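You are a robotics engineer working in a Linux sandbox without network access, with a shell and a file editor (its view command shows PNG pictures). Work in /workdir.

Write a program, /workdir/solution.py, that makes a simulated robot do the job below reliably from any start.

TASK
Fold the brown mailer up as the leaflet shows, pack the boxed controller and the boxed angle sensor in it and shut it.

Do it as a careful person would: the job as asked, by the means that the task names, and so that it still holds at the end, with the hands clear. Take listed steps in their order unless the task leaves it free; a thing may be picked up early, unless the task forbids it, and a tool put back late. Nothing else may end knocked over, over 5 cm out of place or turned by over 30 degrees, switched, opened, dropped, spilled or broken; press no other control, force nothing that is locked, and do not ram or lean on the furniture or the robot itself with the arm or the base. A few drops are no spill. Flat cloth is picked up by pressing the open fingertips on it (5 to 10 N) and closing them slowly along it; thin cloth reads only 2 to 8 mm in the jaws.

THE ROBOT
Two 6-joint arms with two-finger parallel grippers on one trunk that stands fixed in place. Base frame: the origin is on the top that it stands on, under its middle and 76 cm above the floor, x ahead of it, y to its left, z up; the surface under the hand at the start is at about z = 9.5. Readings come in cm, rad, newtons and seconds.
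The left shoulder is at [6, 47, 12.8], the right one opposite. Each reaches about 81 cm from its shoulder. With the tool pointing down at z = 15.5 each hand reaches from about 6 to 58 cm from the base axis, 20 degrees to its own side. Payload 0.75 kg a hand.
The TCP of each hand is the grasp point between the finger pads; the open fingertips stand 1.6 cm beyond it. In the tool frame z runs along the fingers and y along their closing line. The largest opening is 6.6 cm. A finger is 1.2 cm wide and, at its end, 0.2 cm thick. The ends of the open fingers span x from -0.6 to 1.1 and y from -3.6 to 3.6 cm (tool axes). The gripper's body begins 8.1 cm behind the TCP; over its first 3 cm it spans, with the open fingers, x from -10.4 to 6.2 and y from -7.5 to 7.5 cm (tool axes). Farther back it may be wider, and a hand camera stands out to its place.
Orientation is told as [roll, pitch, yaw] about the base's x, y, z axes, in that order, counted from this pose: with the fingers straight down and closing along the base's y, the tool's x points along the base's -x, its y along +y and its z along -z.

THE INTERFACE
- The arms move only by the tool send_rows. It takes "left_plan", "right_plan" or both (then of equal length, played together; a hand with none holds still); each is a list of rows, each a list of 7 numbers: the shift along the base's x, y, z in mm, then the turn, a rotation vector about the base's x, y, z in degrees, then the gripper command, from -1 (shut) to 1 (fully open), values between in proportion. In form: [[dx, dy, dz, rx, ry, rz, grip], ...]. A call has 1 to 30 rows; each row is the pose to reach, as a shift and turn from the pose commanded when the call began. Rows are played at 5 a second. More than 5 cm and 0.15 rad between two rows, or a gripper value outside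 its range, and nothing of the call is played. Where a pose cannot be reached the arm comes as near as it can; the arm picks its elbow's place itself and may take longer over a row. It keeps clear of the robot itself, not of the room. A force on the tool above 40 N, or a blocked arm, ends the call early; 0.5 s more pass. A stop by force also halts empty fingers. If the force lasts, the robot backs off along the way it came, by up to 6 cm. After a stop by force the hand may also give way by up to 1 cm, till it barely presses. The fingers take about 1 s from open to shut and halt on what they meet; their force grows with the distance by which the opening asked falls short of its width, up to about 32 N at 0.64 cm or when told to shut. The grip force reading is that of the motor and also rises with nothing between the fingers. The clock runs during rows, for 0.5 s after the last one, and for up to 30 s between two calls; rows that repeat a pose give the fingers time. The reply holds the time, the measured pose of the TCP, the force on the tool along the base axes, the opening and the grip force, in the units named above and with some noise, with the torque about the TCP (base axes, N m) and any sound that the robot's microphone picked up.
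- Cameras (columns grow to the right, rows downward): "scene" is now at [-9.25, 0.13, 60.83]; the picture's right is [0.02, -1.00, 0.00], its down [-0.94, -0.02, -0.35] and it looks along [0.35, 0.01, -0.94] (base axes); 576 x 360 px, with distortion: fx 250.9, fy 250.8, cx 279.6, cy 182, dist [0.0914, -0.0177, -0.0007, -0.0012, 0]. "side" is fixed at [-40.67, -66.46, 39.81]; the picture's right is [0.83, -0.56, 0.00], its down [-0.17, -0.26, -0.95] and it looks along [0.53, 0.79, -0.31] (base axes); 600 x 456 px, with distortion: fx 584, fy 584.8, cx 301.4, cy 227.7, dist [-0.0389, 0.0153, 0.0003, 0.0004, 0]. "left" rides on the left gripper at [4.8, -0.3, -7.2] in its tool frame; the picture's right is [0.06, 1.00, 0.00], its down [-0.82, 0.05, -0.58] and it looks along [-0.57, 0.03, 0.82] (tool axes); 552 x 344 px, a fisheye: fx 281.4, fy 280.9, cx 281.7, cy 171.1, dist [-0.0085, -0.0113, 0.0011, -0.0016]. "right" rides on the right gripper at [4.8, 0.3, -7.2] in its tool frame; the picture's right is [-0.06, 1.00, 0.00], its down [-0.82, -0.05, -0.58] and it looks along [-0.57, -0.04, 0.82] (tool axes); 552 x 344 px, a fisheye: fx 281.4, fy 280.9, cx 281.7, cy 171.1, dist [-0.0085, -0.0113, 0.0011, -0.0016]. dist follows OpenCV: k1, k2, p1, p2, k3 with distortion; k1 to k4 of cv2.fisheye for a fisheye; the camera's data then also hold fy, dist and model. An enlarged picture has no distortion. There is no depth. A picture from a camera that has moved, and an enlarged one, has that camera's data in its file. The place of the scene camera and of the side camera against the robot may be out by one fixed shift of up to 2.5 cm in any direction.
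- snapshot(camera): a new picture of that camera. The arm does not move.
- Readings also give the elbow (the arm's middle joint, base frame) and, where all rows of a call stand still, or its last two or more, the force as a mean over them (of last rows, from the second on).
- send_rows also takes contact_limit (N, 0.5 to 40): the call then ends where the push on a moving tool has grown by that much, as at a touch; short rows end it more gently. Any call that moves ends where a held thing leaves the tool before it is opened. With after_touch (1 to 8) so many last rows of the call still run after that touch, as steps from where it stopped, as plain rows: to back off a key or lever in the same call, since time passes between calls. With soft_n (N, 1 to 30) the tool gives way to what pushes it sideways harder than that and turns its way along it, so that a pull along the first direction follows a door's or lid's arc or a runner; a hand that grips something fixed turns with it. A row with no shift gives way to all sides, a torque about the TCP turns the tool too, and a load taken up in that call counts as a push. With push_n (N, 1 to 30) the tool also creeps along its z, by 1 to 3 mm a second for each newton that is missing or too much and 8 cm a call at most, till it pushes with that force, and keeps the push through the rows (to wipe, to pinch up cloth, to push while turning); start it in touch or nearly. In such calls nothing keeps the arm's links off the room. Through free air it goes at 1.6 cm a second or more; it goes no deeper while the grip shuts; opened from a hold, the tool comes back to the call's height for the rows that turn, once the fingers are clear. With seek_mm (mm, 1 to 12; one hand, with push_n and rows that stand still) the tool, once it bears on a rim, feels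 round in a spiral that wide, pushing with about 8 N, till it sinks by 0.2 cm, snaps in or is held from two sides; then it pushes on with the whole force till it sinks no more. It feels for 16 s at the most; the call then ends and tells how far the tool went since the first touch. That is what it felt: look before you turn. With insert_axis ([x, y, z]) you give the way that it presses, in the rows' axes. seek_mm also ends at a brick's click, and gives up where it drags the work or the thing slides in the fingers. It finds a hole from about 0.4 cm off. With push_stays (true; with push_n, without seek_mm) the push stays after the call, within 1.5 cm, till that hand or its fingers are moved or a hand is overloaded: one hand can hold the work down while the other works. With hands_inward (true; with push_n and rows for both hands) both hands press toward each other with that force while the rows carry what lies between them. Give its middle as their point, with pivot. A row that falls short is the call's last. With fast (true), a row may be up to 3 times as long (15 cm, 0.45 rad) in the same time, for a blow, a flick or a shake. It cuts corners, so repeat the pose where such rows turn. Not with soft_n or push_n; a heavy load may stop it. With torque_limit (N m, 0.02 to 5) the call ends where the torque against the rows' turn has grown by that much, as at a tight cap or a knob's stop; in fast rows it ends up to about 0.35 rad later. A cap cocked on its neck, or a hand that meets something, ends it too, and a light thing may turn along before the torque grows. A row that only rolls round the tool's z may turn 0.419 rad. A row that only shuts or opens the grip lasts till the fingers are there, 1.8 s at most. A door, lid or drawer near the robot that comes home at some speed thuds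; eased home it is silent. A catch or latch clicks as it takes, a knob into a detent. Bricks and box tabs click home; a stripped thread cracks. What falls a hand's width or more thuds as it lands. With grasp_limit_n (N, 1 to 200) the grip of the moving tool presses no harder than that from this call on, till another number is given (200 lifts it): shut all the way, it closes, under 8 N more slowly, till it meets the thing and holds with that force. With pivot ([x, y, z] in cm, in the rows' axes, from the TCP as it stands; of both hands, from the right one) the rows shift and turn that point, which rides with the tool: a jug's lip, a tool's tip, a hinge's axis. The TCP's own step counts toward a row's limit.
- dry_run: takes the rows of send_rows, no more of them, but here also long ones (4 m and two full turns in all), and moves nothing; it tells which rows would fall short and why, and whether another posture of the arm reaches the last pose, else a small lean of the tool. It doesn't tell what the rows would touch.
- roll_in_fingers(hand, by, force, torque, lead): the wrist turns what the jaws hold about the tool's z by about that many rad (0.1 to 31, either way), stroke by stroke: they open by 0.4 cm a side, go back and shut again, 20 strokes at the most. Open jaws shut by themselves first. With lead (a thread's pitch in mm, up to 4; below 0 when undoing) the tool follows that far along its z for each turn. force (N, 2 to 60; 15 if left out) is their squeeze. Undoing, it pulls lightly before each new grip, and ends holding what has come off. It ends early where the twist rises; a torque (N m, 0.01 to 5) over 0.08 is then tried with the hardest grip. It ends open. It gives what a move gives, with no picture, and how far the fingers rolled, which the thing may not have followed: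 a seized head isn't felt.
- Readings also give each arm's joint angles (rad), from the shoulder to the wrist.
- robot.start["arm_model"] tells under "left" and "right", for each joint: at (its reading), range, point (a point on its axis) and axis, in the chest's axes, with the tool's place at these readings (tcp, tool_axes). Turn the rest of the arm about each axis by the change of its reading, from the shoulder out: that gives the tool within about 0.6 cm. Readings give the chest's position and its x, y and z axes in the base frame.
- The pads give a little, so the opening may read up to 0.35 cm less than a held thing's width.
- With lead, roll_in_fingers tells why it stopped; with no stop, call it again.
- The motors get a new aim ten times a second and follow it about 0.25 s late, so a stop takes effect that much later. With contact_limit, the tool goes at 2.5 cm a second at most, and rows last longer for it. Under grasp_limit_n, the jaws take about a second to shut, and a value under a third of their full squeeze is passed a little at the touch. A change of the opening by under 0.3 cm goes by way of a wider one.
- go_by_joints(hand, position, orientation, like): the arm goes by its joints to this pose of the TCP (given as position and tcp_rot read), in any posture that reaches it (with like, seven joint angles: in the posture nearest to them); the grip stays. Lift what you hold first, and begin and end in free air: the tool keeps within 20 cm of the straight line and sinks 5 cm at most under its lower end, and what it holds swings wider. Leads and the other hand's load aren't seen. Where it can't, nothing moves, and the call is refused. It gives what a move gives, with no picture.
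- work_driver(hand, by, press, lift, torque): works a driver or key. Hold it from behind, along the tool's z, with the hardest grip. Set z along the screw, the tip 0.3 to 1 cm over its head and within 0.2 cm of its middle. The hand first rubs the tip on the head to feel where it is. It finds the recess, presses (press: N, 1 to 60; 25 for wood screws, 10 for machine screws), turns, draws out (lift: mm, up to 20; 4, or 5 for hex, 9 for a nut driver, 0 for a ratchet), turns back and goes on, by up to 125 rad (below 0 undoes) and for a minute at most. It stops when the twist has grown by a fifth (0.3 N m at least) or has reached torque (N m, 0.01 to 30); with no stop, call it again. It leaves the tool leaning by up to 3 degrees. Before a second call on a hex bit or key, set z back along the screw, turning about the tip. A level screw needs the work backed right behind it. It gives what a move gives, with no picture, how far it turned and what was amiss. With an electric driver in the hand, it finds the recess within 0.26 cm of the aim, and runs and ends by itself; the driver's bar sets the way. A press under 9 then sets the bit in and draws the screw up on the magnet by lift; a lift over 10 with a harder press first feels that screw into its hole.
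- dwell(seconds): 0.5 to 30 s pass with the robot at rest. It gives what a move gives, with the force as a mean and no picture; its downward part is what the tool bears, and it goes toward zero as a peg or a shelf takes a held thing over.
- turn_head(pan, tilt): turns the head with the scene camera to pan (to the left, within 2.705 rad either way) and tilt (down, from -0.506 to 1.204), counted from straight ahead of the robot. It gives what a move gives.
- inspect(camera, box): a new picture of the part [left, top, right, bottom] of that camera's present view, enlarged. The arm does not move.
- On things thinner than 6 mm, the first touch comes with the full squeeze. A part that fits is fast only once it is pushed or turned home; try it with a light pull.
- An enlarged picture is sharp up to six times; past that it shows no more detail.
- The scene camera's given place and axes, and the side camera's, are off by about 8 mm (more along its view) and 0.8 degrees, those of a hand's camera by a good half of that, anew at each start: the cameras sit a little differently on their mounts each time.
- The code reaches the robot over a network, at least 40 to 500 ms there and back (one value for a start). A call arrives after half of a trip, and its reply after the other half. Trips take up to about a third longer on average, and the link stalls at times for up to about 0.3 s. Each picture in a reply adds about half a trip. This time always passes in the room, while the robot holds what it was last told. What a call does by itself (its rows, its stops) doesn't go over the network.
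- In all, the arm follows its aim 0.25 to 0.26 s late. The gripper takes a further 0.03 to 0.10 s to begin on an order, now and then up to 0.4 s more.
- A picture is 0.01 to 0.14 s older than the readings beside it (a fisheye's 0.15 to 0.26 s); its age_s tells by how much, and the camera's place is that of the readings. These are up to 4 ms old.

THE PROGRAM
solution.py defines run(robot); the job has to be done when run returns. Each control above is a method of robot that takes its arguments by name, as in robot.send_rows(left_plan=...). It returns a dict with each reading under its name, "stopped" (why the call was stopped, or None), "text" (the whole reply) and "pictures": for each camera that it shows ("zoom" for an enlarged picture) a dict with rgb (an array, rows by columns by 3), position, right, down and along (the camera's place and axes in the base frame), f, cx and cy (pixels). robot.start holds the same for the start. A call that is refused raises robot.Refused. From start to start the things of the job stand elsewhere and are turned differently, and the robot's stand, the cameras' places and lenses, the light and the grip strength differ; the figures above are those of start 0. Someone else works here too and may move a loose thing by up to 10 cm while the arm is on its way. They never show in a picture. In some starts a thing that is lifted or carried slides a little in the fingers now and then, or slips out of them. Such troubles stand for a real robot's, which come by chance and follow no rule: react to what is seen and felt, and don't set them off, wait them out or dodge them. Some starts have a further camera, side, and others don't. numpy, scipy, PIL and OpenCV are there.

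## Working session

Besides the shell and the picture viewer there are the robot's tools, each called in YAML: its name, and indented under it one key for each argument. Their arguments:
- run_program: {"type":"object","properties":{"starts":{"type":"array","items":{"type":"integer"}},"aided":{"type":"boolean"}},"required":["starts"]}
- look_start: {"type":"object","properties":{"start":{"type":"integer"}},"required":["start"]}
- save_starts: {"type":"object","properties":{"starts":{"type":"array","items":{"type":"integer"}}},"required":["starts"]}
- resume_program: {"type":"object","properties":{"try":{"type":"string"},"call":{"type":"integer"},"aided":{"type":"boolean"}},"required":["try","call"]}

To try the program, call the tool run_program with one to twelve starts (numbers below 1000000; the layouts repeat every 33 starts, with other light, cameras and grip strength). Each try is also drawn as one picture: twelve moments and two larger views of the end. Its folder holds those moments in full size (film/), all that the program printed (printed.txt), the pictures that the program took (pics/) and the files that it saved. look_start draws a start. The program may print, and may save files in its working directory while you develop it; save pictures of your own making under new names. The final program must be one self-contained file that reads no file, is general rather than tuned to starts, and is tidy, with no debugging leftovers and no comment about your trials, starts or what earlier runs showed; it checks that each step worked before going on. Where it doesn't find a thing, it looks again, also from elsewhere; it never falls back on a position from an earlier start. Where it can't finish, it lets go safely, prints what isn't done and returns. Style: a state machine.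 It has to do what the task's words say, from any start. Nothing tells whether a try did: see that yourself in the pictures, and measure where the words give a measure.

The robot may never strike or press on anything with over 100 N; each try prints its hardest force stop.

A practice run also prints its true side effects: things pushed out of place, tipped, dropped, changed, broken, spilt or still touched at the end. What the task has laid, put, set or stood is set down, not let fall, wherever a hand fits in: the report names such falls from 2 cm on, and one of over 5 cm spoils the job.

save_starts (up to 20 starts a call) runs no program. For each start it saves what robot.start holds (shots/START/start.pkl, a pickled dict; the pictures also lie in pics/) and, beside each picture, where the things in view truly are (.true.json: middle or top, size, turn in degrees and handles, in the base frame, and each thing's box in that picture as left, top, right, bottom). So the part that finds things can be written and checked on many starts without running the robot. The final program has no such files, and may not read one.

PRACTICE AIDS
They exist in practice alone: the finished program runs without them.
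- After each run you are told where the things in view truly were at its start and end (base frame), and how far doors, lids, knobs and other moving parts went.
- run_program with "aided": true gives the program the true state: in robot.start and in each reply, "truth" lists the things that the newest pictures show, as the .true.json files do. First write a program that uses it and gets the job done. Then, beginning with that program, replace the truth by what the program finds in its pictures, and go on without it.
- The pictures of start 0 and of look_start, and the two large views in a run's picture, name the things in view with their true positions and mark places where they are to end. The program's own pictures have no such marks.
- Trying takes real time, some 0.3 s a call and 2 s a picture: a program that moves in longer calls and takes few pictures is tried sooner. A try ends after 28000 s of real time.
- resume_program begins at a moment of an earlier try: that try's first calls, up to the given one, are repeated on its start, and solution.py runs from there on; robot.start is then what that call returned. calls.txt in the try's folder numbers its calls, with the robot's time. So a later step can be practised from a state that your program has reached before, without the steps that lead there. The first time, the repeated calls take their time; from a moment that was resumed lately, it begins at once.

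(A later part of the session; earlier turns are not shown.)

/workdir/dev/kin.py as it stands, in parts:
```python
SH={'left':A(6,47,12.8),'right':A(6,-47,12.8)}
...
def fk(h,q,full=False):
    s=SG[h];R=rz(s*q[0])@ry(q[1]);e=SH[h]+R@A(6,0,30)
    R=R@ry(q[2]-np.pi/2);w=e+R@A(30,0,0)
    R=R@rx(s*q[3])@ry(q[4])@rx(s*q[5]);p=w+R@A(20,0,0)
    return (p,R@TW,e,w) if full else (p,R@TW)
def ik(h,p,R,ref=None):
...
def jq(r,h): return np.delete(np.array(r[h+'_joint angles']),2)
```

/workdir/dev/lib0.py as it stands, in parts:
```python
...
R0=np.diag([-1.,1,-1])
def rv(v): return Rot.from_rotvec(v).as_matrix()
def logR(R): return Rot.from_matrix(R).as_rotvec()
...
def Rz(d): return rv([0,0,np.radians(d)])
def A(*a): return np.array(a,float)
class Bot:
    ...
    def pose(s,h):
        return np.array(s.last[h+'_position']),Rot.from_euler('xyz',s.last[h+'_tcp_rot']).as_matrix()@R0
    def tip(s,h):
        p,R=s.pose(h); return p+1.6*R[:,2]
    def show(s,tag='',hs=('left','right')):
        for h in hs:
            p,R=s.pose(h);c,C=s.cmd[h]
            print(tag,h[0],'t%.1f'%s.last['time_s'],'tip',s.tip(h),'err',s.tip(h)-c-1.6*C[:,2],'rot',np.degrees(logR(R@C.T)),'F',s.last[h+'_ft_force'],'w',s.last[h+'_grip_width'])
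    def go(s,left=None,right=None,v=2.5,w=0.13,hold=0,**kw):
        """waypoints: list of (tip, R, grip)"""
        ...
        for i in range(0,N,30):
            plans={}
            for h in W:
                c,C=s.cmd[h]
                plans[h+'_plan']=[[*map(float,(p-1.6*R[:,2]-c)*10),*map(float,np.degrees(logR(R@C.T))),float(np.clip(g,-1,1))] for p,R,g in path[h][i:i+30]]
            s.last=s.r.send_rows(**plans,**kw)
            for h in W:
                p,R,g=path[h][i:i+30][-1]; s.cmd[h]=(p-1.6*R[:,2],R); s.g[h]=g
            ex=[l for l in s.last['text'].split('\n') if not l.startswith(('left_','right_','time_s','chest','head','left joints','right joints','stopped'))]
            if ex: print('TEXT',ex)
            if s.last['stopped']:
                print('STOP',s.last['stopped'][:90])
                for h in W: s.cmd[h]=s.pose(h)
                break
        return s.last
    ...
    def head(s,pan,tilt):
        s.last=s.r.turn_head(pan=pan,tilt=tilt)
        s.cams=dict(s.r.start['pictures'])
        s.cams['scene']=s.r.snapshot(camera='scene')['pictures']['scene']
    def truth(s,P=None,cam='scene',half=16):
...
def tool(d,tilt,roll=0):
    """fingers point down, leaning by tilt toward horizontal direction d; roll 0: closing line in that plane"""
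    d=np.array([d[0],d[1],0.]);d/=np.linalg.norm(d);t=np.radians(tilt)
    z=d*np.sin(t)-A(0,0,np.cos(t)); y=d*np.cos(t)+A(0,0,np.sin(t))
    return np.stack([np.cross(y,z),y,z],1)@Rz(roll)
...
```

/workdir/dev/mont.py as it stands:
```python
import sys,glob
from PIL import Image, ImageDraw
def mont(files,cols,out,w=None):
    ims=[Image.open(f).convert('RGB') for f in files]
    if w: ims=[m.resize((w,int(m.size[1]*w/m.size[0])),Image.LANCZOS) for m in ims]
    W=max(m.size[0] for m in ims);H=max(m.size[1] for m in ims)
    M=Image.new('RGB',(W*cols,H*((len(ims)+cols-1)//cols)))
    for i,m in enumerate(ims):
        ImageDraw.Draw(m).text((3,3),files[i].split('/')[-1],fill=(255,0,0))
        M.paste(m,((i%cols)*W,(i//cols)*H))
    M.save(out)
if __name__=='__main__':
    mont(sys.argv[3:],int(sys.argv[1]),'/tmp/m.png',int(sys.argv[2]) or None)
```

run_program:
  starts: [6]
  aided: true

```text
start 6: the program ran to its end; ended at 22 s after 17 calls; force stops 1, the hardest at 49 N; side effects: mailer is still touched; picture: runs/007_start6/film.png
truly, at the start (base frame, cm): brown mailer middle [10.2, 20.3, 0.1], turned -81.0 degrees; boxed controller middle [19.2, -19.4, 1.4], turned -35.0 degrees; brown mailer inside top [10.6, 20.3, 0.3], turned -81.0 degrees; boxed angle sensor middle [14.2, -26.6, 1.4], turned -35.0 degrees; red crocodile clip middle [40.9, -7.8, 20.3], turned -85.0 degrees; red battery lead middle [34.3, -5.0, 12.0]; lead battery middle [44.3, -8.1, 14.9], turned -85.0 degrees; mailer leaflet middle [48.7, 32.6, 13.3], turned -86.0 degrees; red motor switch middle [28.8, -21.0, 11.8], turned to 12.0 degrees (shut -12.0, open 12.0); black battery lead middle [40.1, -22.7, 13.5]; black switch box middle [28.8, -21.0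, 10.5], turned -90.0 degrees; grey usb plug middle [47.6, -19.5, 11.7], turned 75.0 degrees; grey usb cable middle [49.0, -1.1, 4.1]; loose-ended white wire middle [40.4, -27.4, 12.0]; blue controller board middle [46.9, -24.5, 14.4], turned 57.0 degrees; thin red wire middle [42.2, -27.9, 11.8]
truly, at the end (base frame, cm): brown mailer middle [10.2, 20.3, 0.1], turned -81.0 degrees; boxed controller middle [19.2, -19.4, 1.4], turned -35.0 degrees; brown mailer inside top [10.6, 20.3, 0.3], turned -81.0 degrees; boxed angle sensor middle [14.2, -26.6, 1.4], turned -35.0 degrees; brown mailer left outer wall middle [8.5, 31.5, 0.1], turned to 0.0 degrees (shut 90.0, open 0.0); brown mailer back wall middle [18.1, 21.5, 0.1], turned to 0.0 degrees (shut 90.0, open 0.0); brown mailer front wall middle [2.3, 19.1, 0.1], turned to 0.1 degrees (shut 90.0, open 0.0); brown mailer right inner wall middle [13.0, 2.4, 0.1], turned to -0.0 degrees (shut 90.0, open 0.0); brown mailer left back ear middle [16.4, 31.4, 0.1], turned to 0.1 degrees (shut 90.0, open 0.0); brown mailer left front ear middle [0.9, 29.0, 0.1], turned to 0.1 degrees (shut 90.0, open 0.0); brown mailer left wall top middle [8.0, 34.9, 0.1], turned to -0.0 degrees (shut 90.0, open 0.0); brown mailer right wall top middle [12.5, 5.7, 0.1], turned to -0.0 degrees (shut 90.0, open 0.0); brown mailer right outer wall middle [11.9, 9.1, 0.1], turned to 0.0 degrees (shut 90.0, open 0.0); brown mailer left inner wall middle [7.5, 38.2, 0.1], turned to -0.0 degrees (shut 90.0, open 0.0); brown mailer right back ear middle [19.5, 11.5, 0.1], turned to 0.0 degrees (shut 90.0, open 0.0); brown mailer right front ear middle [4.0, 9.2, 0.1], turned to 0.0 degrees (shut 90.0, open 0.0)
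truly, parts that move: red motor switch turns from -12 (shut) to 12 (open) degrees: 12 at the start, 12 to 12 on the way, 12 at the end; brown mailer left outer wall turns from 90 (shut) to 0 (open) degrees: -0 at the start, -0 to -0 on the way, 0 at the end; brown mailer back wall turns from 90 (shut) to 0 (open) degrees: -0 at the start, -0 to -0 on the way, 0 at the end; brown mailer front wall turns from 90 (shut) to 0 (open) degrees: 0 at the start, 0 to 0.1 on the way, 0.1 at the end; brown mailer left back ear turns from 90 (shut) to 0 (open) degrees: 0 at the start, 0 to 0.1 on the way, 0.1 at the end; brown mailer left front ear turns from 90 (shut) to 0 (open) degrees: -0 at the start, -0 to 0.1 on the way, 0.1 at the end; brown mailer left wall top turns from 90 (shut) to 0 (open) degrees: -0 at the start, -0 to -0 on the way, -0 at the end; brown mailer left inner wall turns from 90 (shut) to 0 (open) degrees: -0 at the start, -0 to -0 on the way, -0 at the end
 l t7.2 tip [ 9.75 24.21  3.69] err [ 0.17 -0.04  0.69] rot [-0.4  -0.92  0.11] F [0.9, -0.5, 2.5] w 0.01
 r t7.2 tip [13.19 -0.39  9.61] err [-0.28 -0.07  1.08] rot [ 0.99 -0.65  0.12] F [0.9, 0.4, 0.2] w 6.63
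TEXT ['stops so far: 1, the hardest at 49 N']
STOP stopped in row 2 (left hand): the force on the tool passed its limit at 49 N (the readings
hold l t8.5 tip [ 9.75 24.32  0.35] err [-0.  0.  0.] rot [0. 0. 0.] F [-0.4, 0.5, 0.9] w 0.01
hold r t8.5 tip [13.25 -0.39  9.6 ] err [-0.22 -0.07  1.07] rot [ 1.14 -0.11 -0.46] F [-0.1, -0.6, 0.7] w 6.63
TEXT ['stops so far: 1, the hardest at 49 N']
down r t10.8 tip [13.32  0.33  4.05] err [-0.07  0.16  2.52] rot [ 2.83 -1.92  0.45] F [-6.3, -7.3, 13.0] w 6.63
  TRUTH {'M': ([10.2, 20.3, 0.1], -81.0, 0)}
TEXT ['stops so far: 1, the hardest at 49 N']
in l t13.1 tip [ 9.73 24.32  0.35] err [-0.02  0.   -0.  ] rot [0.   0.11 0.  ] F [0.9, 0.7, 0.0] w 0.01
in r t13.1 tip [12.39  2.39  3.4 ] err [-0.6  -0.25  1.87] rot [ 1.9  -0.51  0.24] F [-10.4, -12.0, 10.0] w 6.63
  TRUTH {'M': ([10.2, 20.3, 0.1], -81.0, 0)}
TEXT ['stops so far: 1, the hardest at 49 N']
up l t15.4 tip [ 9.72 24.32  0.35] err [-0.03  0.   -0.  ] rot [0.   0.11 0.  ] F [1.0, 0.1, 1.2] w 0.01
up r t15.4 tip [12.49  2.55  3.58] err [-0.43 -0.58 -0.45] rot [-0.57  0.43 -0.4 ] F [0.8, -0.2, -1.8] w 6.63
  TRUTH {'M': ([10.2, 20.3, 0.1], -81.0, 0)}
TEXT ['stops so far: 1, the hardest at 49 N']
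up2 l t17.2 tip [ 9.72 24.32  0.35] err [-0.03  0.   -0.  ] rot [0.   0.11 0.  ] F [0.1, -0.5, 1.0] w 0.01
up2 r t17.2 tip [12.57  4.03  5.93] err [-0.11 -0.59 -0.6 ] rot [-0.69  0.47 -0.46] F [0.2, 0.3, -2.6] w 6.63
  TRUTH {'M': ([10.2, 20.3, 0.1], -81.0, 0)}
TEXT ['stops so far: 1, the hardest at 49 N']
90 l t19.5 tip [ 9.72 24.32  0.35] err [-0.03  0.   -0.  ] rot [0.   0.11 0.  ] F [1.5, 0.3, 0.7] w 0.01
90 r t19.5 tip [11.86  8.17  8.55] err [-0.2  -0.4   1.02] rot [ 1.13 -0.06 -0.4 ] F [-0.9, -3.9, 0.8] w 6.63
  TRUTH {'M': ([10.2, 20.3, 0.1], -81.0, 0)}
TEXT ['stops so far: 1, the hardest at 49 N']
rel r t21.2 tip [13.25 -0.44  7.77] err [-0.22 -0.12  0.24] rot [ 0.21 -0.08 -0.41] F [0.7, 2.8, -1.5] w 6.63
  TRUTH {'M': ([10.2, 20.3, 0.1], -81.0, 0)}
```

```bash
cd /workdir; python3 dev/mont.py 3 500 $(ls $(ls -d runs/* | tail -1)/pics/*zoom.png | tail -6)
```

```text
(no output)
```

View /tmp/m.png

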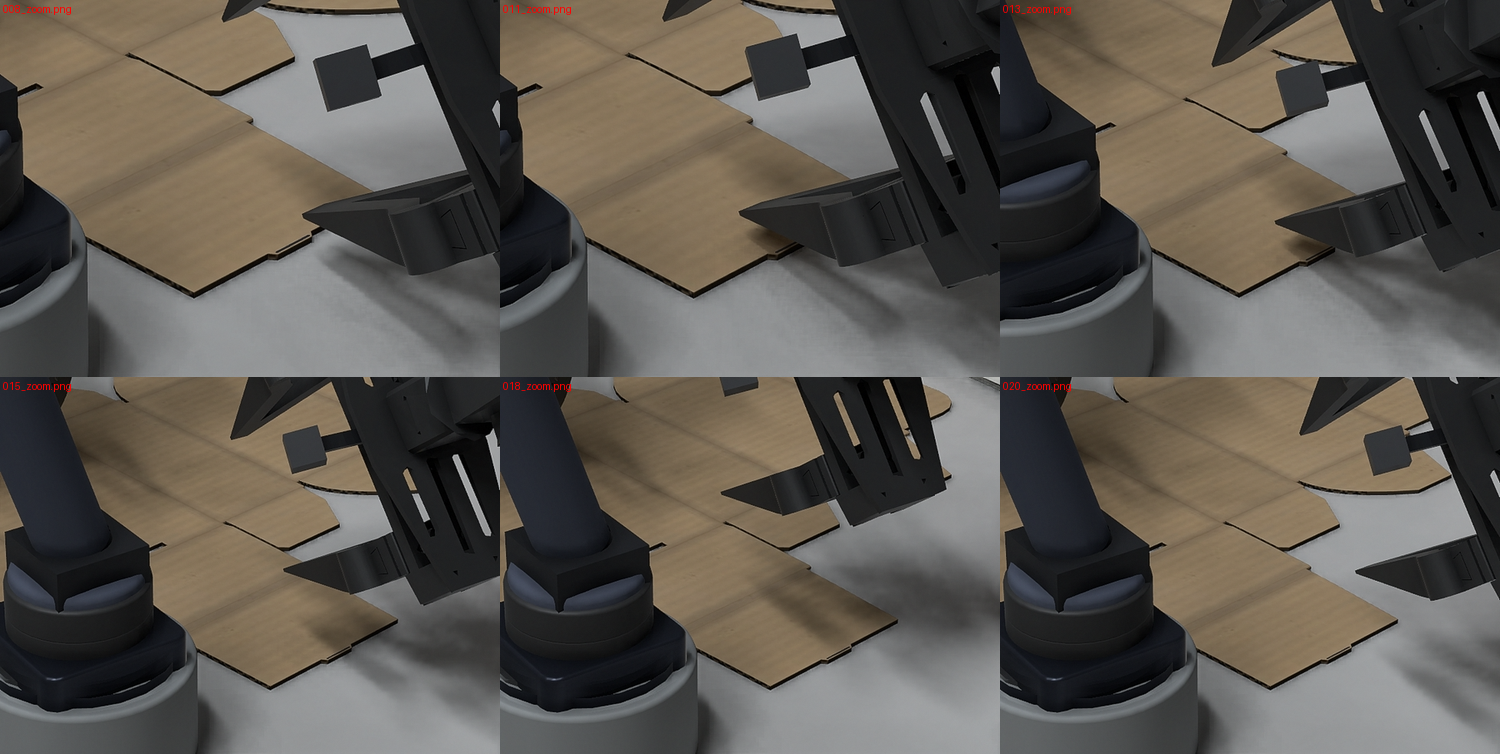

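```bash
cd /workdir; sed -i "s/'right joints','stopped'))/'right joints','stopped','stops so'))/" dev/lib0.py
cat > dev/e.py <<'EOF'
def run(robot):
    b=Bot(robot); b.head(0.3,1.204)
    F=Rz(-68);o=A(10.4,21.0,0)
    M=lambda u,v,z:o+F@A(u,v,z)
    RH=R0
    b.go(left=(M(-2,0,14),R0,-1),right=(A(18,-5,22),R0,1))
    b.go(left=(M(-2,0,1),RH,-1))
    b.go(left=(M(-2,0,-1.0),RH,-1),v=0.3); b.show('hold',['left'])
    for name,t,roll,g in [('closed30',30,0,-1),('open30',30,0,1),('side30',30,-90,-1),('open10',10,0,1)]:
        RR=tool(-F[:,0],t,roll); f=(3.3 if g>0 else 0)*RR[:,1]
        b.go(right=(M(23,-2.5,4)+f,RR,g))
        b.go(right=(M(22.5,-2.5,-1.3)+f,RR,g),v=0.6); b.show(name+' down',['right'])
        b.go(right=[(M(22.5,-2.5,-0.8)+f,RR,g),(M(20,-2.5,-0.8)+f,RR,g)],v=0.4); b.show('in',['right'])
        b.truth(M(19,-1,1),'side',7)
        b.go(right=(M(19.8,-2.5,2.5)+f,RR,g),v=0.4); b.show('up',['right'])
        b.truth(M(19,-1,1),'side',7)
        b.truth(M(12,0,1),'scene',14)
        b.go(right=(M(24,-2.5,3)+f,RR,g))
EOF
cat dev/lib0.py dev/kin.py dev/e.py > solution.py
```

```text
(no output)
```

run_program:
  starts: [18]
  aided: true

```text
start 18: the program ran to its end; ended at 59 s after 37 calls; force stops 2, the hardest at 48 N; side effects: mailer is still touched; picture: runs/008_start18/film.png
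truly, at the start (base frame, cm): brown mailer middle [10.4, 21.0, 0.1], turned -68.0 degrees; boxed controller middle [8.6, -22.5, 1.4], turned -96.0 degrees; brown mailer inside top [10.8, 21.2, 0.3], turned -68.0 degrees; boxed angle sensor middle [-0.1, -21.6, 1.4], turned -96.0 degrees; red battery lead middle [34.3, -5.0, 12.0]; red crocodile clip middle [40.9, -7.8, 20.3], turned -85.0 degrees; lead battery middle [44.3, -8.1, 14.9], turned -85.0 degrees; brown mailer right inner wall middle [17.2, 4.3, 0.1], turned to -0.0 degrees (shut 90.0, open 0.0); red motor switch middle [28.8, -21.0, 11.8], turned to 12.0 degrees (shut -12.0, open 12.0); brown mailer right wall top middle [15.9, 7.3, 0.1], turned to -0.0 degrees (shut 90.0, open 0.0); black switch box middle [28.8, -21.0, 10.5], turned -90.0 degrees; brown mailer right back ear middle [21.4, 14.7, 0.1], turned to 0.0 degrees (shut 90.0, open 0.0); brown mailer right lid wing middle [28.7, 18.1, 0.1], turned to 0.0 degrees (shut 90.0, open 0.0); grey usb cable middle [49.0, -1.1, 4.1]; brown mailer right outer wall middle [14.6, 10.5, 0.1], turned to -0.0 degrees (shut 90.0, open 0.0); black battery lead middle [40.1, -22.7, 13.5]
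truly, at the end (base frame, cm): brown mailer middle [10.0, 22.1, 0.1], turned -70.0 degrees; boxed controller middle [8.6, -22.5, 1.4], turned -96.0 degrees; brown mailer inside top [10.4, 22.3, 0.3], turned -70.0 degrees; boxed angle sensor middle [-0.1, -21.6, 1.4], turned -96.0 degrees; brown mailer right inner wall middle [16.2, 5.2, 0.1], turned to -0.0 degrees (shut 90.0, open 0.0); brown mailer back wall middle [17.5, 24.9, 0.1], turned to 0.0 degrees (shut 90.0, open 0.0); brown mailer right wall top middle [15.1, 8.3, 0.1], turned to -0.0 degrees (shut 90.0, open 0.0); brown mailer front wall middle [2.5, 19.4, 0.1], turned to 0.1 degrees (shut 90.0, open 0.0); brown mailer left outer wall middle [6.1, 32.8, 0.1], turned to 0.0 degrees (shut 90.0, open 0.0); brown mailer left back ear middle [13.9, 34.3, 0.1], turned to 0.1 degrees (shut 90.0, open 0.0); brown mailer right outer wall middle [13.9, 11.5, 0.1], turned to 0.0 degrees (shut 90.0, open 0.0); brown mailer left front ear middle [-0.8, 28.9, 0.1], turned to 0.0 degrees (shut 90.0, open 0.0); brown mailer left wall top middle [4.9, 36.0, 0.1], turned to -0.0 degrees (shut 90.0, open 0.0); brown mailer right front ear middle [6.1, 10.0, 0.1], turned to 0.0 degrees (shut 90.0, open 0.0); brown mailer right back ear middle [20.8, 15.4, 0.1], turned to 0.0 degrees (shut 90.0, open 0.0); brown mailer lid middle [24.9, 27.6, 0.1], turned to 0.0 degrees (shut 90.0, open 0.0)
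truly, parts that move: brown mailer right inner wall turns from 90 (shut) to 0 (open) degrees: -0 at the start, -0 to -0 on the way, -0 at the end; red motor switch turns from -12 (shut) to 12 (open) degrees: 12 at the start, 12 to 12 on the way, 12 at the end; brown mailer right wall top turns from 90 (shut) to 0 (open) degrees: -0 at the start, -0 to -0 on the way, -0 at the end; brown mailer right back ear turns from 90 (shut) to 0 (open) degrees: 0 at the start, 0 to 0 on the way, 0 at the end; brown mailer right lid wing turns from 90 (shut) to 0 (open) degrees: 0 at the start, 0 to 0 on the way, 0 at the end; brown mailer right outer wall turns from 90 (shut) to 0 (open) degrees: -0 at the start, -0 to 0.1 on the way, 0 at the end; brown mailer back wall turns from 90 (shut) to 0 (open) degrees: -0 at the start, -0 to -0 on the way, 0 at the end; brown mailer left outer wall turns from 90 (shut) to 0 (open) degrees: -0 at the start, -0 to -0 on the way, 0 at the end
STOP stopped in row 7 (left hand): the force on the tool passed its limit at 48 N (the readings
hold l t8.8 tip [ 9.5  22.87  0.34] err [-0.  0.  0.] rot [0. 0. 0.] F [0.7, 1.0, 0.1] w 0.0
closed30 down r t13.8 tip [16.76 -0.52  0.7 ] err [0.25 0.28 2.  ] rot [ 1.5  -0.44  0.01] F [0.2, -21.1, 31.6] w 0.0
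in r t16.2 tip [16.46  1.35  0.7 ] err [ 0.89 -0.17  1.5 ] rot [ 1.04 -0.7  -0.56] F [0.7, -15.8, 17.5] w 0.0
  TRUTH {'M': ([10.1, 21.9, 0.1], -69.0, 0)}
up r t19.1 tip [15.35  1.02  0.78] err [-0.15 -0.69 -1.72] rot [-2.18  0.42 -0.15] F [-0.8, -0.9, -2.2] w 0.0
  TRUTH {'M': ([10.0, 22.1, 0.1], -70.0, 0)}
  TRUTH {'M': ([10.0, 22.1, 0.1], -70.0, 0)}
open30 down r t24.5 tip [15.74  2.04  2.36] err [0.3  0.19 2.01] rot [ 1.14  0.14 -0.91] F [-1.6, -19.1, 29.2] w 6.58
in r t27.0 tip [15.45  3.76  2.32] err [ 0.94 -0.41  1.47] rot [ 0.74 -0.57 -0.91] F [2.0, -18.0, 20.5] w 6.58
  TRUTH {'M': ([10.0, 22.1, 0.1], -70.0, 0)}
up r t29.8 tip [14.4   3.76  2.57] err [-0.03 -0.6  -1.58] rot [-1.96  0.32 -0.21] F [-0.9, -1.2, -1.6] w 6.58
  TRUTH {'M': ([10.0, 22.1, 0.1], -70.0, 0)}
  TRUTH {'M': ([10.0, 22.1, 0.1], -70.0, 0)}
STOP stopped in row 9 (right hand): the force on the tool passed its limit at 42 N (the reading
side30 down r t37.6 tip [17.1  -0.47  1.12] err [-0.  0.  0.] rot [0. 0. 0.] F [1.7, 2.0, 1.5] w 1.4
in r t40.9 tip [16.55  1.38  1.01] err [ 0.97 -0.14  1.81] rot [ 1.49 -0.73 -0.6 ] F [2.2, -17.7, 20.1] w 0.04
  TRUTH {'M': ([10.0, 22.0, 0.1], -70.0, 0)}
up r t43.7 tip [15.16  1.17  1.14] err [-0.34 -0.54 -1.36] rot [-1.84  0.5   0.14] F [-0.3, -0.8, -1.9] w 0.0
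  TRUTH {'M': ([10.0, 22.0, 0.1], -70.0, 0)}
  TRUTH {'M': ([10.0, 22.0, 0.1], -70.0, 0)}
open10 down r t51.3 tip [15.26  2.26  0.9 ] err [-0.04  0.05  1.63] rot [-0.16 -0.75 -0.  ] F [-0.6, -8.3, 23.2] w 6.62
in r t53.8 tip [14.87  4.02  0.89] err [ 0.52 -0.51  1.12] rot [-0.72 -0.91 -0.23] F [-0.7, -15.6, 15.0] w 6.62
  TRUTH {'M': ([10.0, 22.0, 0.1], -70.0, 0)}
up r t56.7 tip [14.14  4.13  1.71] err [-0.14 -0.59 -1.36] rot [-2.41 -0.24  0.3 ] F [-0.9, -3.3, -2.2] w 6.58
  TRUTH {'M': ([10.0, 22.1, 0.1], -70.0, 0)}
  TRUTH {'M': ([10.0, 22.1, 0.1], -70.0, 0)}
```

```bash
cd /workdir; python3 dev/mont.py 3 440 $(ls $(ls -d runs/* | tail -1)/pics/*zoom.png | tail -12)
```

```text
(no output)
```

View /tmp/m.png

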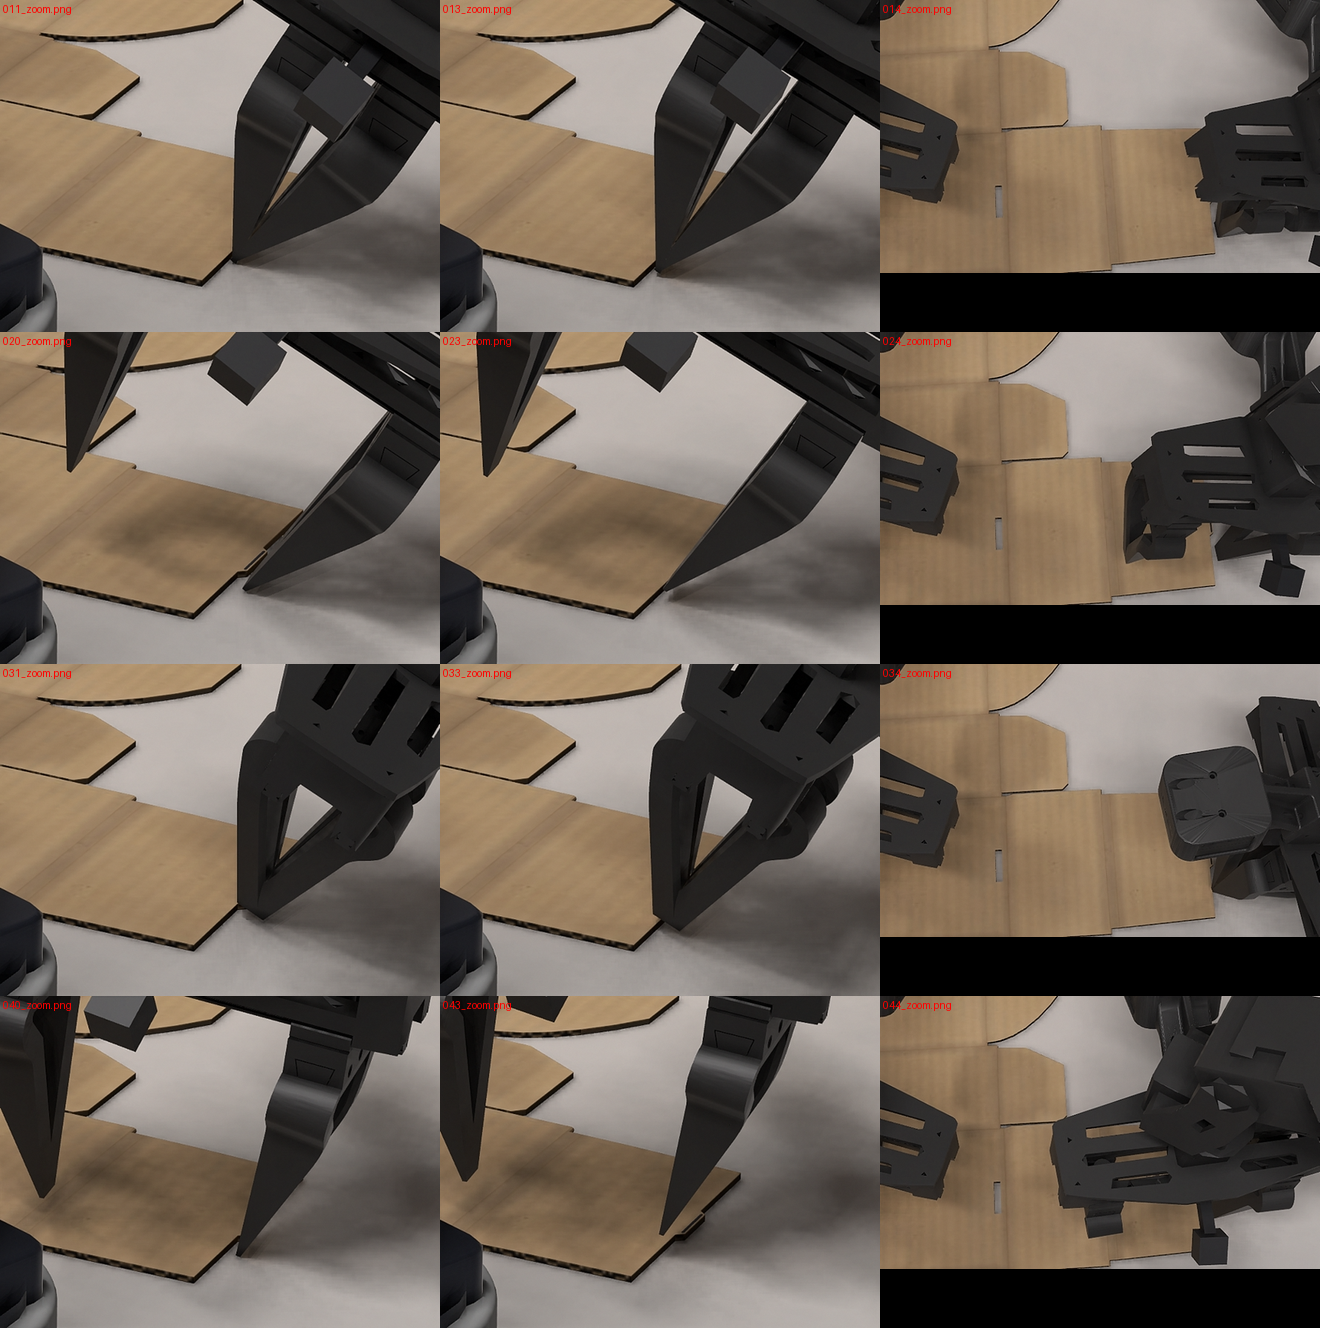

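```bash
cd /workdir; cat > dev/e.py <<'EOF'
def run(robot):
    b=Bot(robot)
    f=open('log.txt','w')
    def rec(tag):
        for h in SH:
            qm=jq(b.last,h);qc=ik(h,*b.cmd[h],qm)
            print(tag,h[0],'%.1f'%b.last['time_s'],'qc',np.round(qc,3).tolist(),'lag mrad',np.round((qm-qc)*1000).astype(int),'e',b.pose(h)[0]-b.cmd[h][0],'F',b.last[h+'_ft_force'],file=f)
    RR=tool(A(0,1),30,0);RL=R0
    l=A(12,26,10);r=A(16,0,10)
    b.go(left=(l+A(0,0,8),R0,-1),right=(r+A(0,0,12),R0,-1))
    b.go(left=(l,RL,-1),right=(r,RR,-1));rec('at')
    for d,n in [((0,0,.5),6),((0,0,0),2),((0,0,-.5),7),((0,.5,0),4),((0,-.5,0),5),((.5,0,0),4),((-.5,0,0),4),((0,0,4),1),((0,0,-4),1)]:
        for i in range(n):
            l=l+d;r=r+d
            b.go(left=(l,RL,-1),right=(r,RR,-1),v=5);rec(str(d))
    for i in range(3):
        b.last=robot.dwell(seconds=3);rec('dwell')
    f.close()
EOF
cat dev/lib0.py dev/kin.py dev/e.py > solution.py
```

```text
(no output)
```

run_program:
  starts: [18]

```text
start 18: the program ran to its end; ended at 47 s after 39 calls; force stops 0; side effects: none; picture: runs/009_start18/film.png
truly, at the start (base frame, cm): brown mailer middle [10.4, 21.0, 0.1], turned -68.0 degrees; boxed controller middle [8.6, -22.5, 1.4], turned -96.0 degrees; brown mailer inside top [10.8, 21.2, 0.3], turned -68.0 degrees; boxed angle sensor middle [-0.1, -21.6, 1.4], turned -96.0 degrees; red battery lead middle [34.3, -5.0, 12.0]; red crocodile clip middle [40.9, -7.8, 20.3], turned -85.0 degrees; lead battery middle [44.3, -8.1, 14.9], turned -85.0 degrees; brown mailer right inner wall middle [17.2, 4.3, 0.1], turned to -0.0 degrees (shut 90.0, open 0.0); red motor switch middle [28.8, -21.0, 11.8], turned to 12.0 degrees (shut -12.0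, open 12.0); brown mailer right wall top middle [15.9, 7.3, 0.1], turned to -0.0 degrees (shut 90.0, open 0.0); black switch box middle [28.8, -21.0, 10.5], turned -90.0 degrees; brown mailer right back ear middle [21.4, 14.7, 0.1], turned to 0.0 degrees (shut 90.0, open 0.0); brown mailer right lid wing middle [28.7, 18.1, 0.1], turned to 0.0 degrees (shut 90.0, open 0.0); grey usb cable middle [49.0, -1.1, 4.1]; brown mailer right outer wall middle [14.6, 10.5, 0.1], turned to -0.0 degrees (shut 90.0, open 0.0); black battery lead middle [40.1, -22.7, 13.5]
truly, at the end (base frame, cm): brown mailer middle [10.4, 21.0, 0.1], turned -68.0 degrees; boxed controller middle [8.6, -22.5, 1.4], turned -96.0 degrees; brown mailer inside top [10.8, 21.2, 0.3], turned -68.0 degrees; boxed angle sensor middle [-0.1, -21.6, 1.4], turned -96.0 degrees; brown mailer right inner wall middle [17.2, 4.3, 0.1], turned to -0.0 degrees (shut 90.0, open 0.0); brown mailer back wall middle [17.8, 24.0, 0.1], turned to -0.0 degrees (shut 90.0, open 0.0); brown mailer left back ear middle [13.9, 33.3, 0.1], turned to 0.0 degrees (shut 90.0, open 0.0); brown mailer left outer wall middle [6.1, 31.6, 0.1], turned to -0.0 degrees (shut 90.0, open 0.0); brown mailer right wall top middle [15.9, 7.3, 0.1], turned to -0.0 degrees (shut 90.0, open 0.0); brown mailer left wall top middle [4.9, 34.7, 0.1], turned to -0.0 degrees (shut 90.0, open 0.0); brown mailer right outer wall middle [14.6, 10.5, 0.1], turned to -0.0 degrees (shut 90.0, open 0.0); brown mailer front wall middle [3.0, 18.0, 0.1], turned to 0.0 degrees (shut 90.0, open 0.0); brown mailer lid middle [25.1, 27.0, 0.1], turned to -0.0 degrees (shut 90.0, open 0.0); brown mailer left lid wing middle [21.5, 35.8, 0.1], turned to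 0.0 degrees (shut 90.0, open 0.0); brown mailer left front ear middle [-0.6, 27.4, 0.1], turned to -0.0 degrees (shut 90.0, open 0.0); brown mailer right front ear middle [6.9, 8.8, 0.1], turned to -0.0 degrees (shut 90.0, open 0.0)
truly, parts that move: brown mailer right inner wall turns from 90 (shut) to 0 (open) degrees: -0 at the start, -0 to -0 on the way, -0 at the end; red motor switch turns from -12 (shut) to 12 (open) degrees: 12 at the start, 12 to 12 on the way, 12 at the end; brown mailer right wall top turns from 90 (shut) to 0 (open) degrees: -0 at the start, -0 to -0 on the way, -0 at the end; brown mailer right back ear turns from 90 (shut) to 0 (open) degrees: 0 at the start, 0 to 0 on the way, 0 at the end; brown mailer right lid wing turns from 90 (shut) to 0 (open) degrees: 0 at the start, 0 to 0 on the way, 0 at the end; brown mailer right outer wall turns from 90 (shut) to 0 (open) degrees: -0 at the start, -0 to -0 on the way, -0 at the end; brown mailer back wall turns from 90 (shut) to 0 (open) degrees: -0 at the start, -0 to -0 on the way, -0 at the end; brown mailer left back ear turns from 90 (shut) to 0 (open) degrees: 0 at the start, 0 to 0 on the way, 0 at the end
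```

```bash
cd /workdir; f=$(ls -d runs/* | tail -1)/log.txt; grep ' r ' $f | sed 's/qc.*lag/lag/'; grep ' l ' $f | sed 's/qc.*lag/lag/' | head -18; head -2 $f
```

```text
at r 4.4 lag mrad [  8  13 -10 -19  15  24] e [-0.19 -0.01 -0.36] F [0.6, 4.3, -1.7]
(0, 0, 0.5) r 5.4 lag mrad [ 5 11  6 -7  1 15] e [-0.2  -0.23 -0.75] F [0.9, 0.5, -1.8]
(0, 0, 0.5) r 6.3 lag mrad [ 5 11 13 -7  0 12] e [-0.18 -0.43 -0.97] F [0.4, -0.1, -2.1]
(0, 0, 0.5) r 7.2 lag mrad [  5  10  15 -10  -4  13] e [-0.15 -0.41 -1.02] F [-0.1, -0.2, -3.3]
(0, 0, 0.5) r 8.1 lag mrad [ 5 11 15 -9 -1 13] e [-0.17 -0.39 -0.98] F [0.4, -0.7, -2.0]
(0, 0, 0.5) r 9.0 lag mrad [ 5 12 12 -9 -3 11] e [-0.15 -0.36 -0.99] F [0.7, -0.7, -2.6]
(0, 0, 0.5) r 9.9 lag mrad [ 5 11 15 -7 -1 10] e [-0.16 -0.44 -1.02] F [-0.5, -0.6, -2.5]
(0, 0, 0) r 10.9 lag mrad [ 3  9 14 -8 -1 10] e [-0.15 -0.42 -0.97] F [-0.5, -0.8, -3.4]
(0, 0, 0) r 11.8 lag mrad [ 3  9 14 -8 -1 10] e [-0.16 -0.37 -0.9 ] F [0.1, 0.3, -2.7]
(0, 0, -0.5) r 12.7 lag mrad [  3   3   4 -11   7  15] e [-0.11 -0.25 -0.31] F [0.3, 2.5, 0.2]
(0, 0, -0.5) r 13.6 lag mrad [  3  -3   1 -11   6  16] e [-0.09 -0.13  0.08] F [0.4, 3.7, -0.3]
(0, 0, -0.5) r 14.6 lag mrad [  3  -9  -2 -13   7  21] e [-0.05 -0.15  0.46] F [0.5, 1.9, 2.2]
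(0, 0, -0.5) r 15.5 lag mrad [  5 -15   4 -14   5  20] e [-0.06 -0.23  0.57] F [0.5, 2.8, 1.3]
(0, 0, -0.5) r 16.4 lag mrad [  5 -22   2 -11   5  17] e [-0.1  -0.16  0.96] F [0.6, 1.2, 1.7]
(0, 0, -0.5) r 17.3 lag mrad [  5 -29   2 -11   6  17] e [-0.11 -0.18  1.22] F [-0.9, 1.3, 1.8]
(0, 0, -0.5) r 18.1 lag mrad [  5 -31   7 -12   4  20] e [-0.11 -0.29  1.16] F [-0.2, 1.7, 1.2]
(0, 0.5, 0) r 19.0 lag mrad [  1 -32  25  -7  -2  13] e [-0.11 -0.78  0.61] F [-0.1, -4.1, 0.3]
(0, 0.5, 0) r 20.0 lag mrad [  3 -32  24 -10  -4  14] e [-0.14 -0.64  0.63] F [-0.6, -3.6, -1.4]
(0, 0.5, 0) r 20.9 lag mrad [  0 -28  24  -8  -6  12] e [-0.05 -0.62  0.56] F [-0.3, -3.7, -0.4]
(0, 0.5, 0) r 21.9 lag mrad [  1 -28  25  -8  -6  12] e [-0.11 -0.65  0.55] F [-0.3, -4.6, -0.4]
(0, -0.5, 0) r 22.8 lag mrad [  4 -14   3 -13   1  19] e [-0.1  -0.14  0.54] F [-0.1, 1.3, 0.9]
(0, -0.5, 0) r 23.7 lag mrad [  6   0   2 -12   7  19] e [-0.18 -0.17 -0.09] F [1.0, 4.2, 0.3]
(0, -0.5, 0) r 24.6 lag mrad [  4   8   3 -11   5  18] e [-0.16 -0.2  -0.46] F [1.2, 3.9, 0.2]
(0, -0.5, 0) r 25.5 lag mrad [  6   8   2 -12   4  20] e [-0.17 -0.16 -0.44] F [1.3, 4.8, -0.5]
(0, -0.5, 0) r 26.4 lag mrad [  4   6   1 -12   5  19] e [-0.19 -0.19 -0.37] F [1.0, 5.4, -0.8]
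(0.5, 0, 0) r 27.3 lag mrad [  5   0   9 -12   1  19] e [-0.2  -0.33 -0.36] F [-0.4, 1.9, -2.1]
(0.5, 0, 0) r 28.2 lag mrad [  4  -4  13 -12  -1  18] e [-0.22 -0.45 -0.33] F [0.0, -0.9, -1.6]
(0.5, 0, 0) r 29.2 lag mrad [  5  -9  15 -10  -1  15] e [-0.21 -0.47 -0.15] F [-0.7, -2.5, -0.9]
(0.5, 0, 0) r 30.1 lag mrad [  3 -13  17  -9  -1  15] e [-0.23 -0.52 -0.03] F [-1.0, -1.5, -0.3]
(-0.5, 0, 0) r 30.9 lag mrad [-1 -9 10 -7  4  8] e [-0.01 -0.43 -0.02] F [1.0, 0.1, 0.2]
(-0.5, 0, 0) r 31.9 lag mrad [ 0 -4  4 -6  3 11] e [-0.01 -0.27  0.  ] F [1.8, 3.4, 0.0]
(-0.5, 0, 0) r 32.8 lag mrad [ 1  0  2 -9  4 15] e [-0.03 -0.18 -0.06] F [1.1, 3.3, 0.2]
(-0.5, 0, 0) r 33.7 lag mrad [  1   3   1 -10   5  14] e [ 0.   -0.21 -0.21] F [1.0, 3.7, 0.5]
(0, 0, 4) r 34.6 lag mrad [ 4  5 24 -8 -9 15] e [-0.18 -0.51 -1.02] F [0.0, -0.6, -2.2]
(0, 0, -4) r 35.5 lag mrad [  4 -31   4 -15   7  23] e [-0.12 -0.28  1.22] F [0.4, 0.4, 1.9]
dwell r 39.3 lag mrad [  4 -29  10 -14   0  21] e [-0.13 -0.3   0.96] F [1.2, 1.2, 1.5]
dwell r 43.1 lag mrad [  4 -27  11 -12   0  21] e [-0.16 -0.37  0.85] F [0.2, 0.4, 0.9]
dwell r 46.8 lag mrad [  4 -27  11 -12  -2  21] e [-0.18 -0.36  0.79] F [-1.2, -1.1, 1.0]
at l 4.4 lag mrad [ 19 -23  -6  -5  11  17] e [-0.29 -0.02  0.67] F [0.3, 0.3, 0.8]
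(0, 0, 0.5) l 5.4 lag mrad [ 19 -13   8  -5   3  17] e [-0.36  0.26  0.08] F [0.4, 1.5, -0.7]
(0, 0, 0.5) l 6.3 lag mrad [19 -7 14 -7  0 17] e [-0.4   0.4  -0.24] F [0.4, 0.2, -2.2]
(0, 0, 0.5) l 7.2 lag mrad [19  0 15 -7  0 17] e [-0.37  0.38 -0.34] F [-0.5, 0.5, -2.4]
(0, 0, 0.5) l 8.1 lag mrad [15  3 12 -7  0 15] e [-0.3   0.32 -0.43] F [0.2, -0.6, -2.2]
(0, 0, 0.5) l 9.0 lag mrad [15  2 15 -7  2 15] e [-0.32  0.44 -0.48] F [-0.7, -0.5, -2.9]
(0, 0, 0.5) l 9.9 lag mrad [15  3 16 -7  0 15] e [-0.3   0.4  -0.52] F [-1.6, -1.1, -2.6]
(0, 0, 0) l 10.9 lag mrad [15  3 16 -7  0 15] e [-0.3   0.38 -0.48] F [0.2, -1.4, -3.3]
(0, 0, 0) l 11.8 lag mrad [14  2 15 -7  0 15] e [-0.28  0.4  -0.44] F [0.4, -0.7, -2.6]
(0, 0, -0.5) l 12.7 lag mrad [14 -3  1 -7 11 15] e [-0.24  0.21  0.1 ] F [0.3, -3.1, 0.7]
(0, 0, -0.5) l 13.6 lag mrad [14 -9 -4 -7 11 15] e [-0.22  0.14  0.3 ] F [-0.1, -1.5, 0.7]
(0, 0, -0.5) l 14.6 lag mrad [ 14 -14  -4  -7  14  14] e [-0.19  0.12  0.49] F [0.6, -2.1, 2.1]
(0, 0, -0.5) l 15.5 lag mrad [ 14 -21  -5  -7  12  14] e [-0.17  0.1   0.59] F [1.3, -1.5, 2.0]
(0, 0, -0.5) l 16.4 lag mrad [ 14 -27  -1  -7  12  14] e [-0.22  0.22  0.64] F [0.7, -0.3, 1.4]
(0, 0, -0.5) l 17.3 lag mrad [ 14 -25  -4  -7  13  14] e [-0.17  0.08  0.68] F [-0.2, 0.4, 1.8]
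(0, 0, -0.5) l 18.1 lag mrad [ 14 -25  -6  -7  14  14] e [-0.15  0.08  0.7 ] F [1.0, 0.1, 1.5]
(0, 0.5, 0) l 19.0 lag mrad [16 -8 -4 -7 10 16] e [-0.21  0.04  0.26] F [0.0, -1.7, 0.6]
(0, 0.5, 0) l 20.0 lag mrad [13  1 -3 -7  6 14] e [-0.11 -0.02  0.08] F [1.9, -3.9, -0.5]
at l 4.4 qc [1.292, -0.394, 2.348, 0.0, 1.188, 1.292] lag mrad [ 19 -23  -6  -5  11  17] e [-0.29 -0.02  0.67] F [0.3, 0.3, 0.8]
at r 4.4 qc [1.301, 0.151, 1.862, 0.227, 0.633, 1.152] lag mrad [  8  13 -10 -19  15  24] e [-0.19 -0.01 -0.36] F [0.6, 4.3, -1.7]
```

```bash
cd /workdir; cat > dev/lib1.py <<'EOF'
class Arm:
    def __init__(s,h,r):
        s.h=h; s.q=jq(r,h); s.qd=s.q.copy(); s.g=1.
        s.cmd=fk(h,s.q); s.qc=s.q.copy(); s.s=np.zeros(6)
        s.x=np.stack([np.zeros(6),A(4,15,10,4,6,3)*1e-3],1)
        s.P=np.array([np.diag([1e-4,(0.4*w)**2]) for w in s.x[:,1]])
        s.des=(s.cmd[0]+1.6*s.cmd[1][:,2],s.cmd[1])
    def command(s,tip,R):
        q=ik(s.h,tip-1.6*R[:,2],R,s.qd)
        if q is None: raise ValueError('out of reach %s %s'%(s.h,tip))
        s.s=np.clip(s.s+(q-s.qd)/0.002,-1,1); s.qd=q; s.des=(tip,R)
        s.qc=q-s.x[:,0]+s.x[:,1]*s.s
        return fk(s.h,s.qc)
    def learn(s,q,free):
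        dq=q-s.q; s.q=q
        if not free: return
        for j in range(6):
            s.P[j,0,0]+=(0.0015)**2+(0.05*np.abs(dq[:3]).max())**2
            s.P[j,1,1]+=(0.0003)**2+(0.02*np.abs(dq[:3]).max())**2
            lag=q[j]-s.qc[j]; H=A(1,-s.s[j]); e=lag-H@s.x[j]
            if abs(dq[j])<0.002 and e*s.s[j]>0: continue
            K=s.P[j]@H/(H@s.P[j]@H+0.0015**2)
            s.x[j]+=K*e; s.P[j]-=np.outer(K,H@s.P[j]); s.x[j,1]=np.clip(s.x[j,1],0.001,0.04)
class Bot2(Bot):
    def __init__(s,robot):
        s.r=robot; s.last=robot.start; s.a={h:Arm(h,s.last) for h in SH}; s.n=0; s.log=[]
    def show(s,tag='',hs=('left','right')):
        for h in hs:
            p,R=s.pose(h);c,C=s.a[h].des
            print(tag,h[0],'tip',s.tip(h),'err',s.tip(h)-c,'rot',np.degrees(logR(R@C.T)).round(1),'F',s.last[h+'_ft_force'],'w',s.last[h+'_grip_width'])
    def go(s,left=None,right=None,v=2.5,w=0.13,hold=0,free=True,**kw):
        W={h:x for h,x in (('left',left),('right',right)) if x is not None}
        W={h:(x if isinstance(x,list) else [x]) for h,x in W.items()}
        n=max(len(x) for x in W.values())
        cur={h:(*s.a[h].des,s.a[h].g) for h in W}
        path={h:[] for h in W}
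        for i in range(n):
            nx={h:W[h][min(i,len(W[h])-1)] for h in W}
            nx={h:tuple(cur[h][k] if nx[h][k] is None else nx[h][k] for k in range(3)) for h in W}
            m=max(max(np.linalg.norm(nx[h][0]-cur[h][0])/v,np.linalg.norm(logR(nx[h][1]@cur[h][1].T))/min(w,0.09)) for h in W)
            m=max(1,int(np.ceil(m-1e-6)))
            for h in W:
                a,b=cur[h],nx[h];d=logR(b[1]@a[1].T)
                for k in range(1,m+1):
                    t=k/m;path[h].append((a[0]+t*(b[0]-a[0]),rv(d*t)@a[1],a[2]+t*(b[2]-a[2])))
            cur=nx
        for h in W: path[h]+=[path[h][-1]]*hold
        N=len(next(iter(path.values())))
        for i in range(0,N,30):
            plans={}
            for h in W:
                a=s.a[h];c,C=a.cmd;rows=[]
                for p,R,g in path[h][i:i+30]:
                    a.cmd=a.command(p,R);a.g=g
                    rows.append([*map(float,(a.cmd[0]-c)*10),*map(float,np.degrees(logR(a.cmd[1]@C.T))),float(np.clip(g,-1,1))])
                plans[h+'_plan']=rows
            s.last=s.r.send_rows(**plans,**kw)
            ex=[l for l in s.last['text'].split('\n') if not l.startswith(('left_','right_','time_s','chest','head','left joints','right joints','stopped','stops so'))]
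            if ex: print('TEXT',ex)
            for h in W:
                a=s.a[h];q=ik(h,*s.pose(h),a.q)
                s.log.append((h,s.last['time_s'],a.qc.copy(),q,a.qd.copy(),a.s.copy(),free,s.last[h+'_ft_force']))
                a.learn(q,free and not s.last['stopped'])
            if s.last['stopped']:
                print('STOP',s.last['stopped'][:90])
                for h in W:
                    a=s.a[h];a.cmd=s.pose(h);a.qd=a.q.copy();a.des=(s.tip(h),a.cmd[1]);a.P[:,0,0]+=1e-4
                break
        return s.last
    def settle(s,hs,tol=0.15,n=3):
        for i in range(n):
            bad=[h for h in hs if np.linalg.norm(s.tip(h)-s.a[h].des[0])>tol]
            if not bad: break
            for h in bad: s.a[h].qd=s.a[h].q.copy()
            s.go(**{h:(None,None,None) for h in bad})
    def touch(s,h,F=4,step=0.2,n=25,d=A(0,0,-1)):
        f0=np.array(s.last[h+'_ft_force'])
        for i in range(n):
            s.go(**{h:(s.a[h].des[0]+step*d,None,None)},free=False)
            f=-(np.array(s.last[h+'_ft_force']))@d
            if f>F and i>0: break
        s.show('touch',[h]); return s.tip(h)
    def save(s,name):
        pickle.dump(s.log,open(name,'wb'))
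EOF
cat > dev/e.py <<'EOF'
def run(robot):
    b=Bot2(robot); b.head(0.3,1.204)
    F=Rz(-68);o=A(10.4,21.0,0)
    M=lambda u,v,z:o+F@A(u,v,z)
    RH=R0
    b.go(left=(M(-2,0,14),R0,-1),right=(A(18,-5,22),R0,1))
    b.go(left=(M(-2,0,3),RH,-1)); b.show('a',['left'])
    b.go(left=(M(-2,0,1),RH,-1),v=1); b.show('a',['left'])
    b.touch('left',12)
    for name,t,roll,g in [('closed30',30,0,-1),('open30',30,0,1),('open45',45,0,1),('open10',10,0,1)]:
        RR=tool(-F[:,0],t,roll); f=(3.3 if g>0 else 0)*RR[:,1]
        b.go(right=(M(23,-2.5,4)+f,RR,g)); b.show('a',['right'])
        b.go(right=(M(22.5,-2.5,1.4)+f,RR,g),v=1); b.settle(['right']); b.show(name,['right'])
        z=(b.touch('right',4)-f)[2]
        b.go(right=[(M(22.5,-2.5,z-0.1)+f,RR,g),(M(20,-2.5,z-0.1)+f,RR,g)],v=0.4,free=False); b.show('in',['right'])
        b.truth(M(19,-1,1),'side',7)
        b.go(right=(M(20,-2.5,z+2)+f,RR,g),v=0.3,free=False); b.show('up',['right'])
        b.truth(M(19,-1,1),'side',7)
        b.go(right=(M(24,-2.5,3)+f,RR,g))
    b.save('log.pkl')
EOF
cat dev/lib0.py dev/kin.py dev/lib1.py dev/e.py > solution.py
```

```text
(no output)
```

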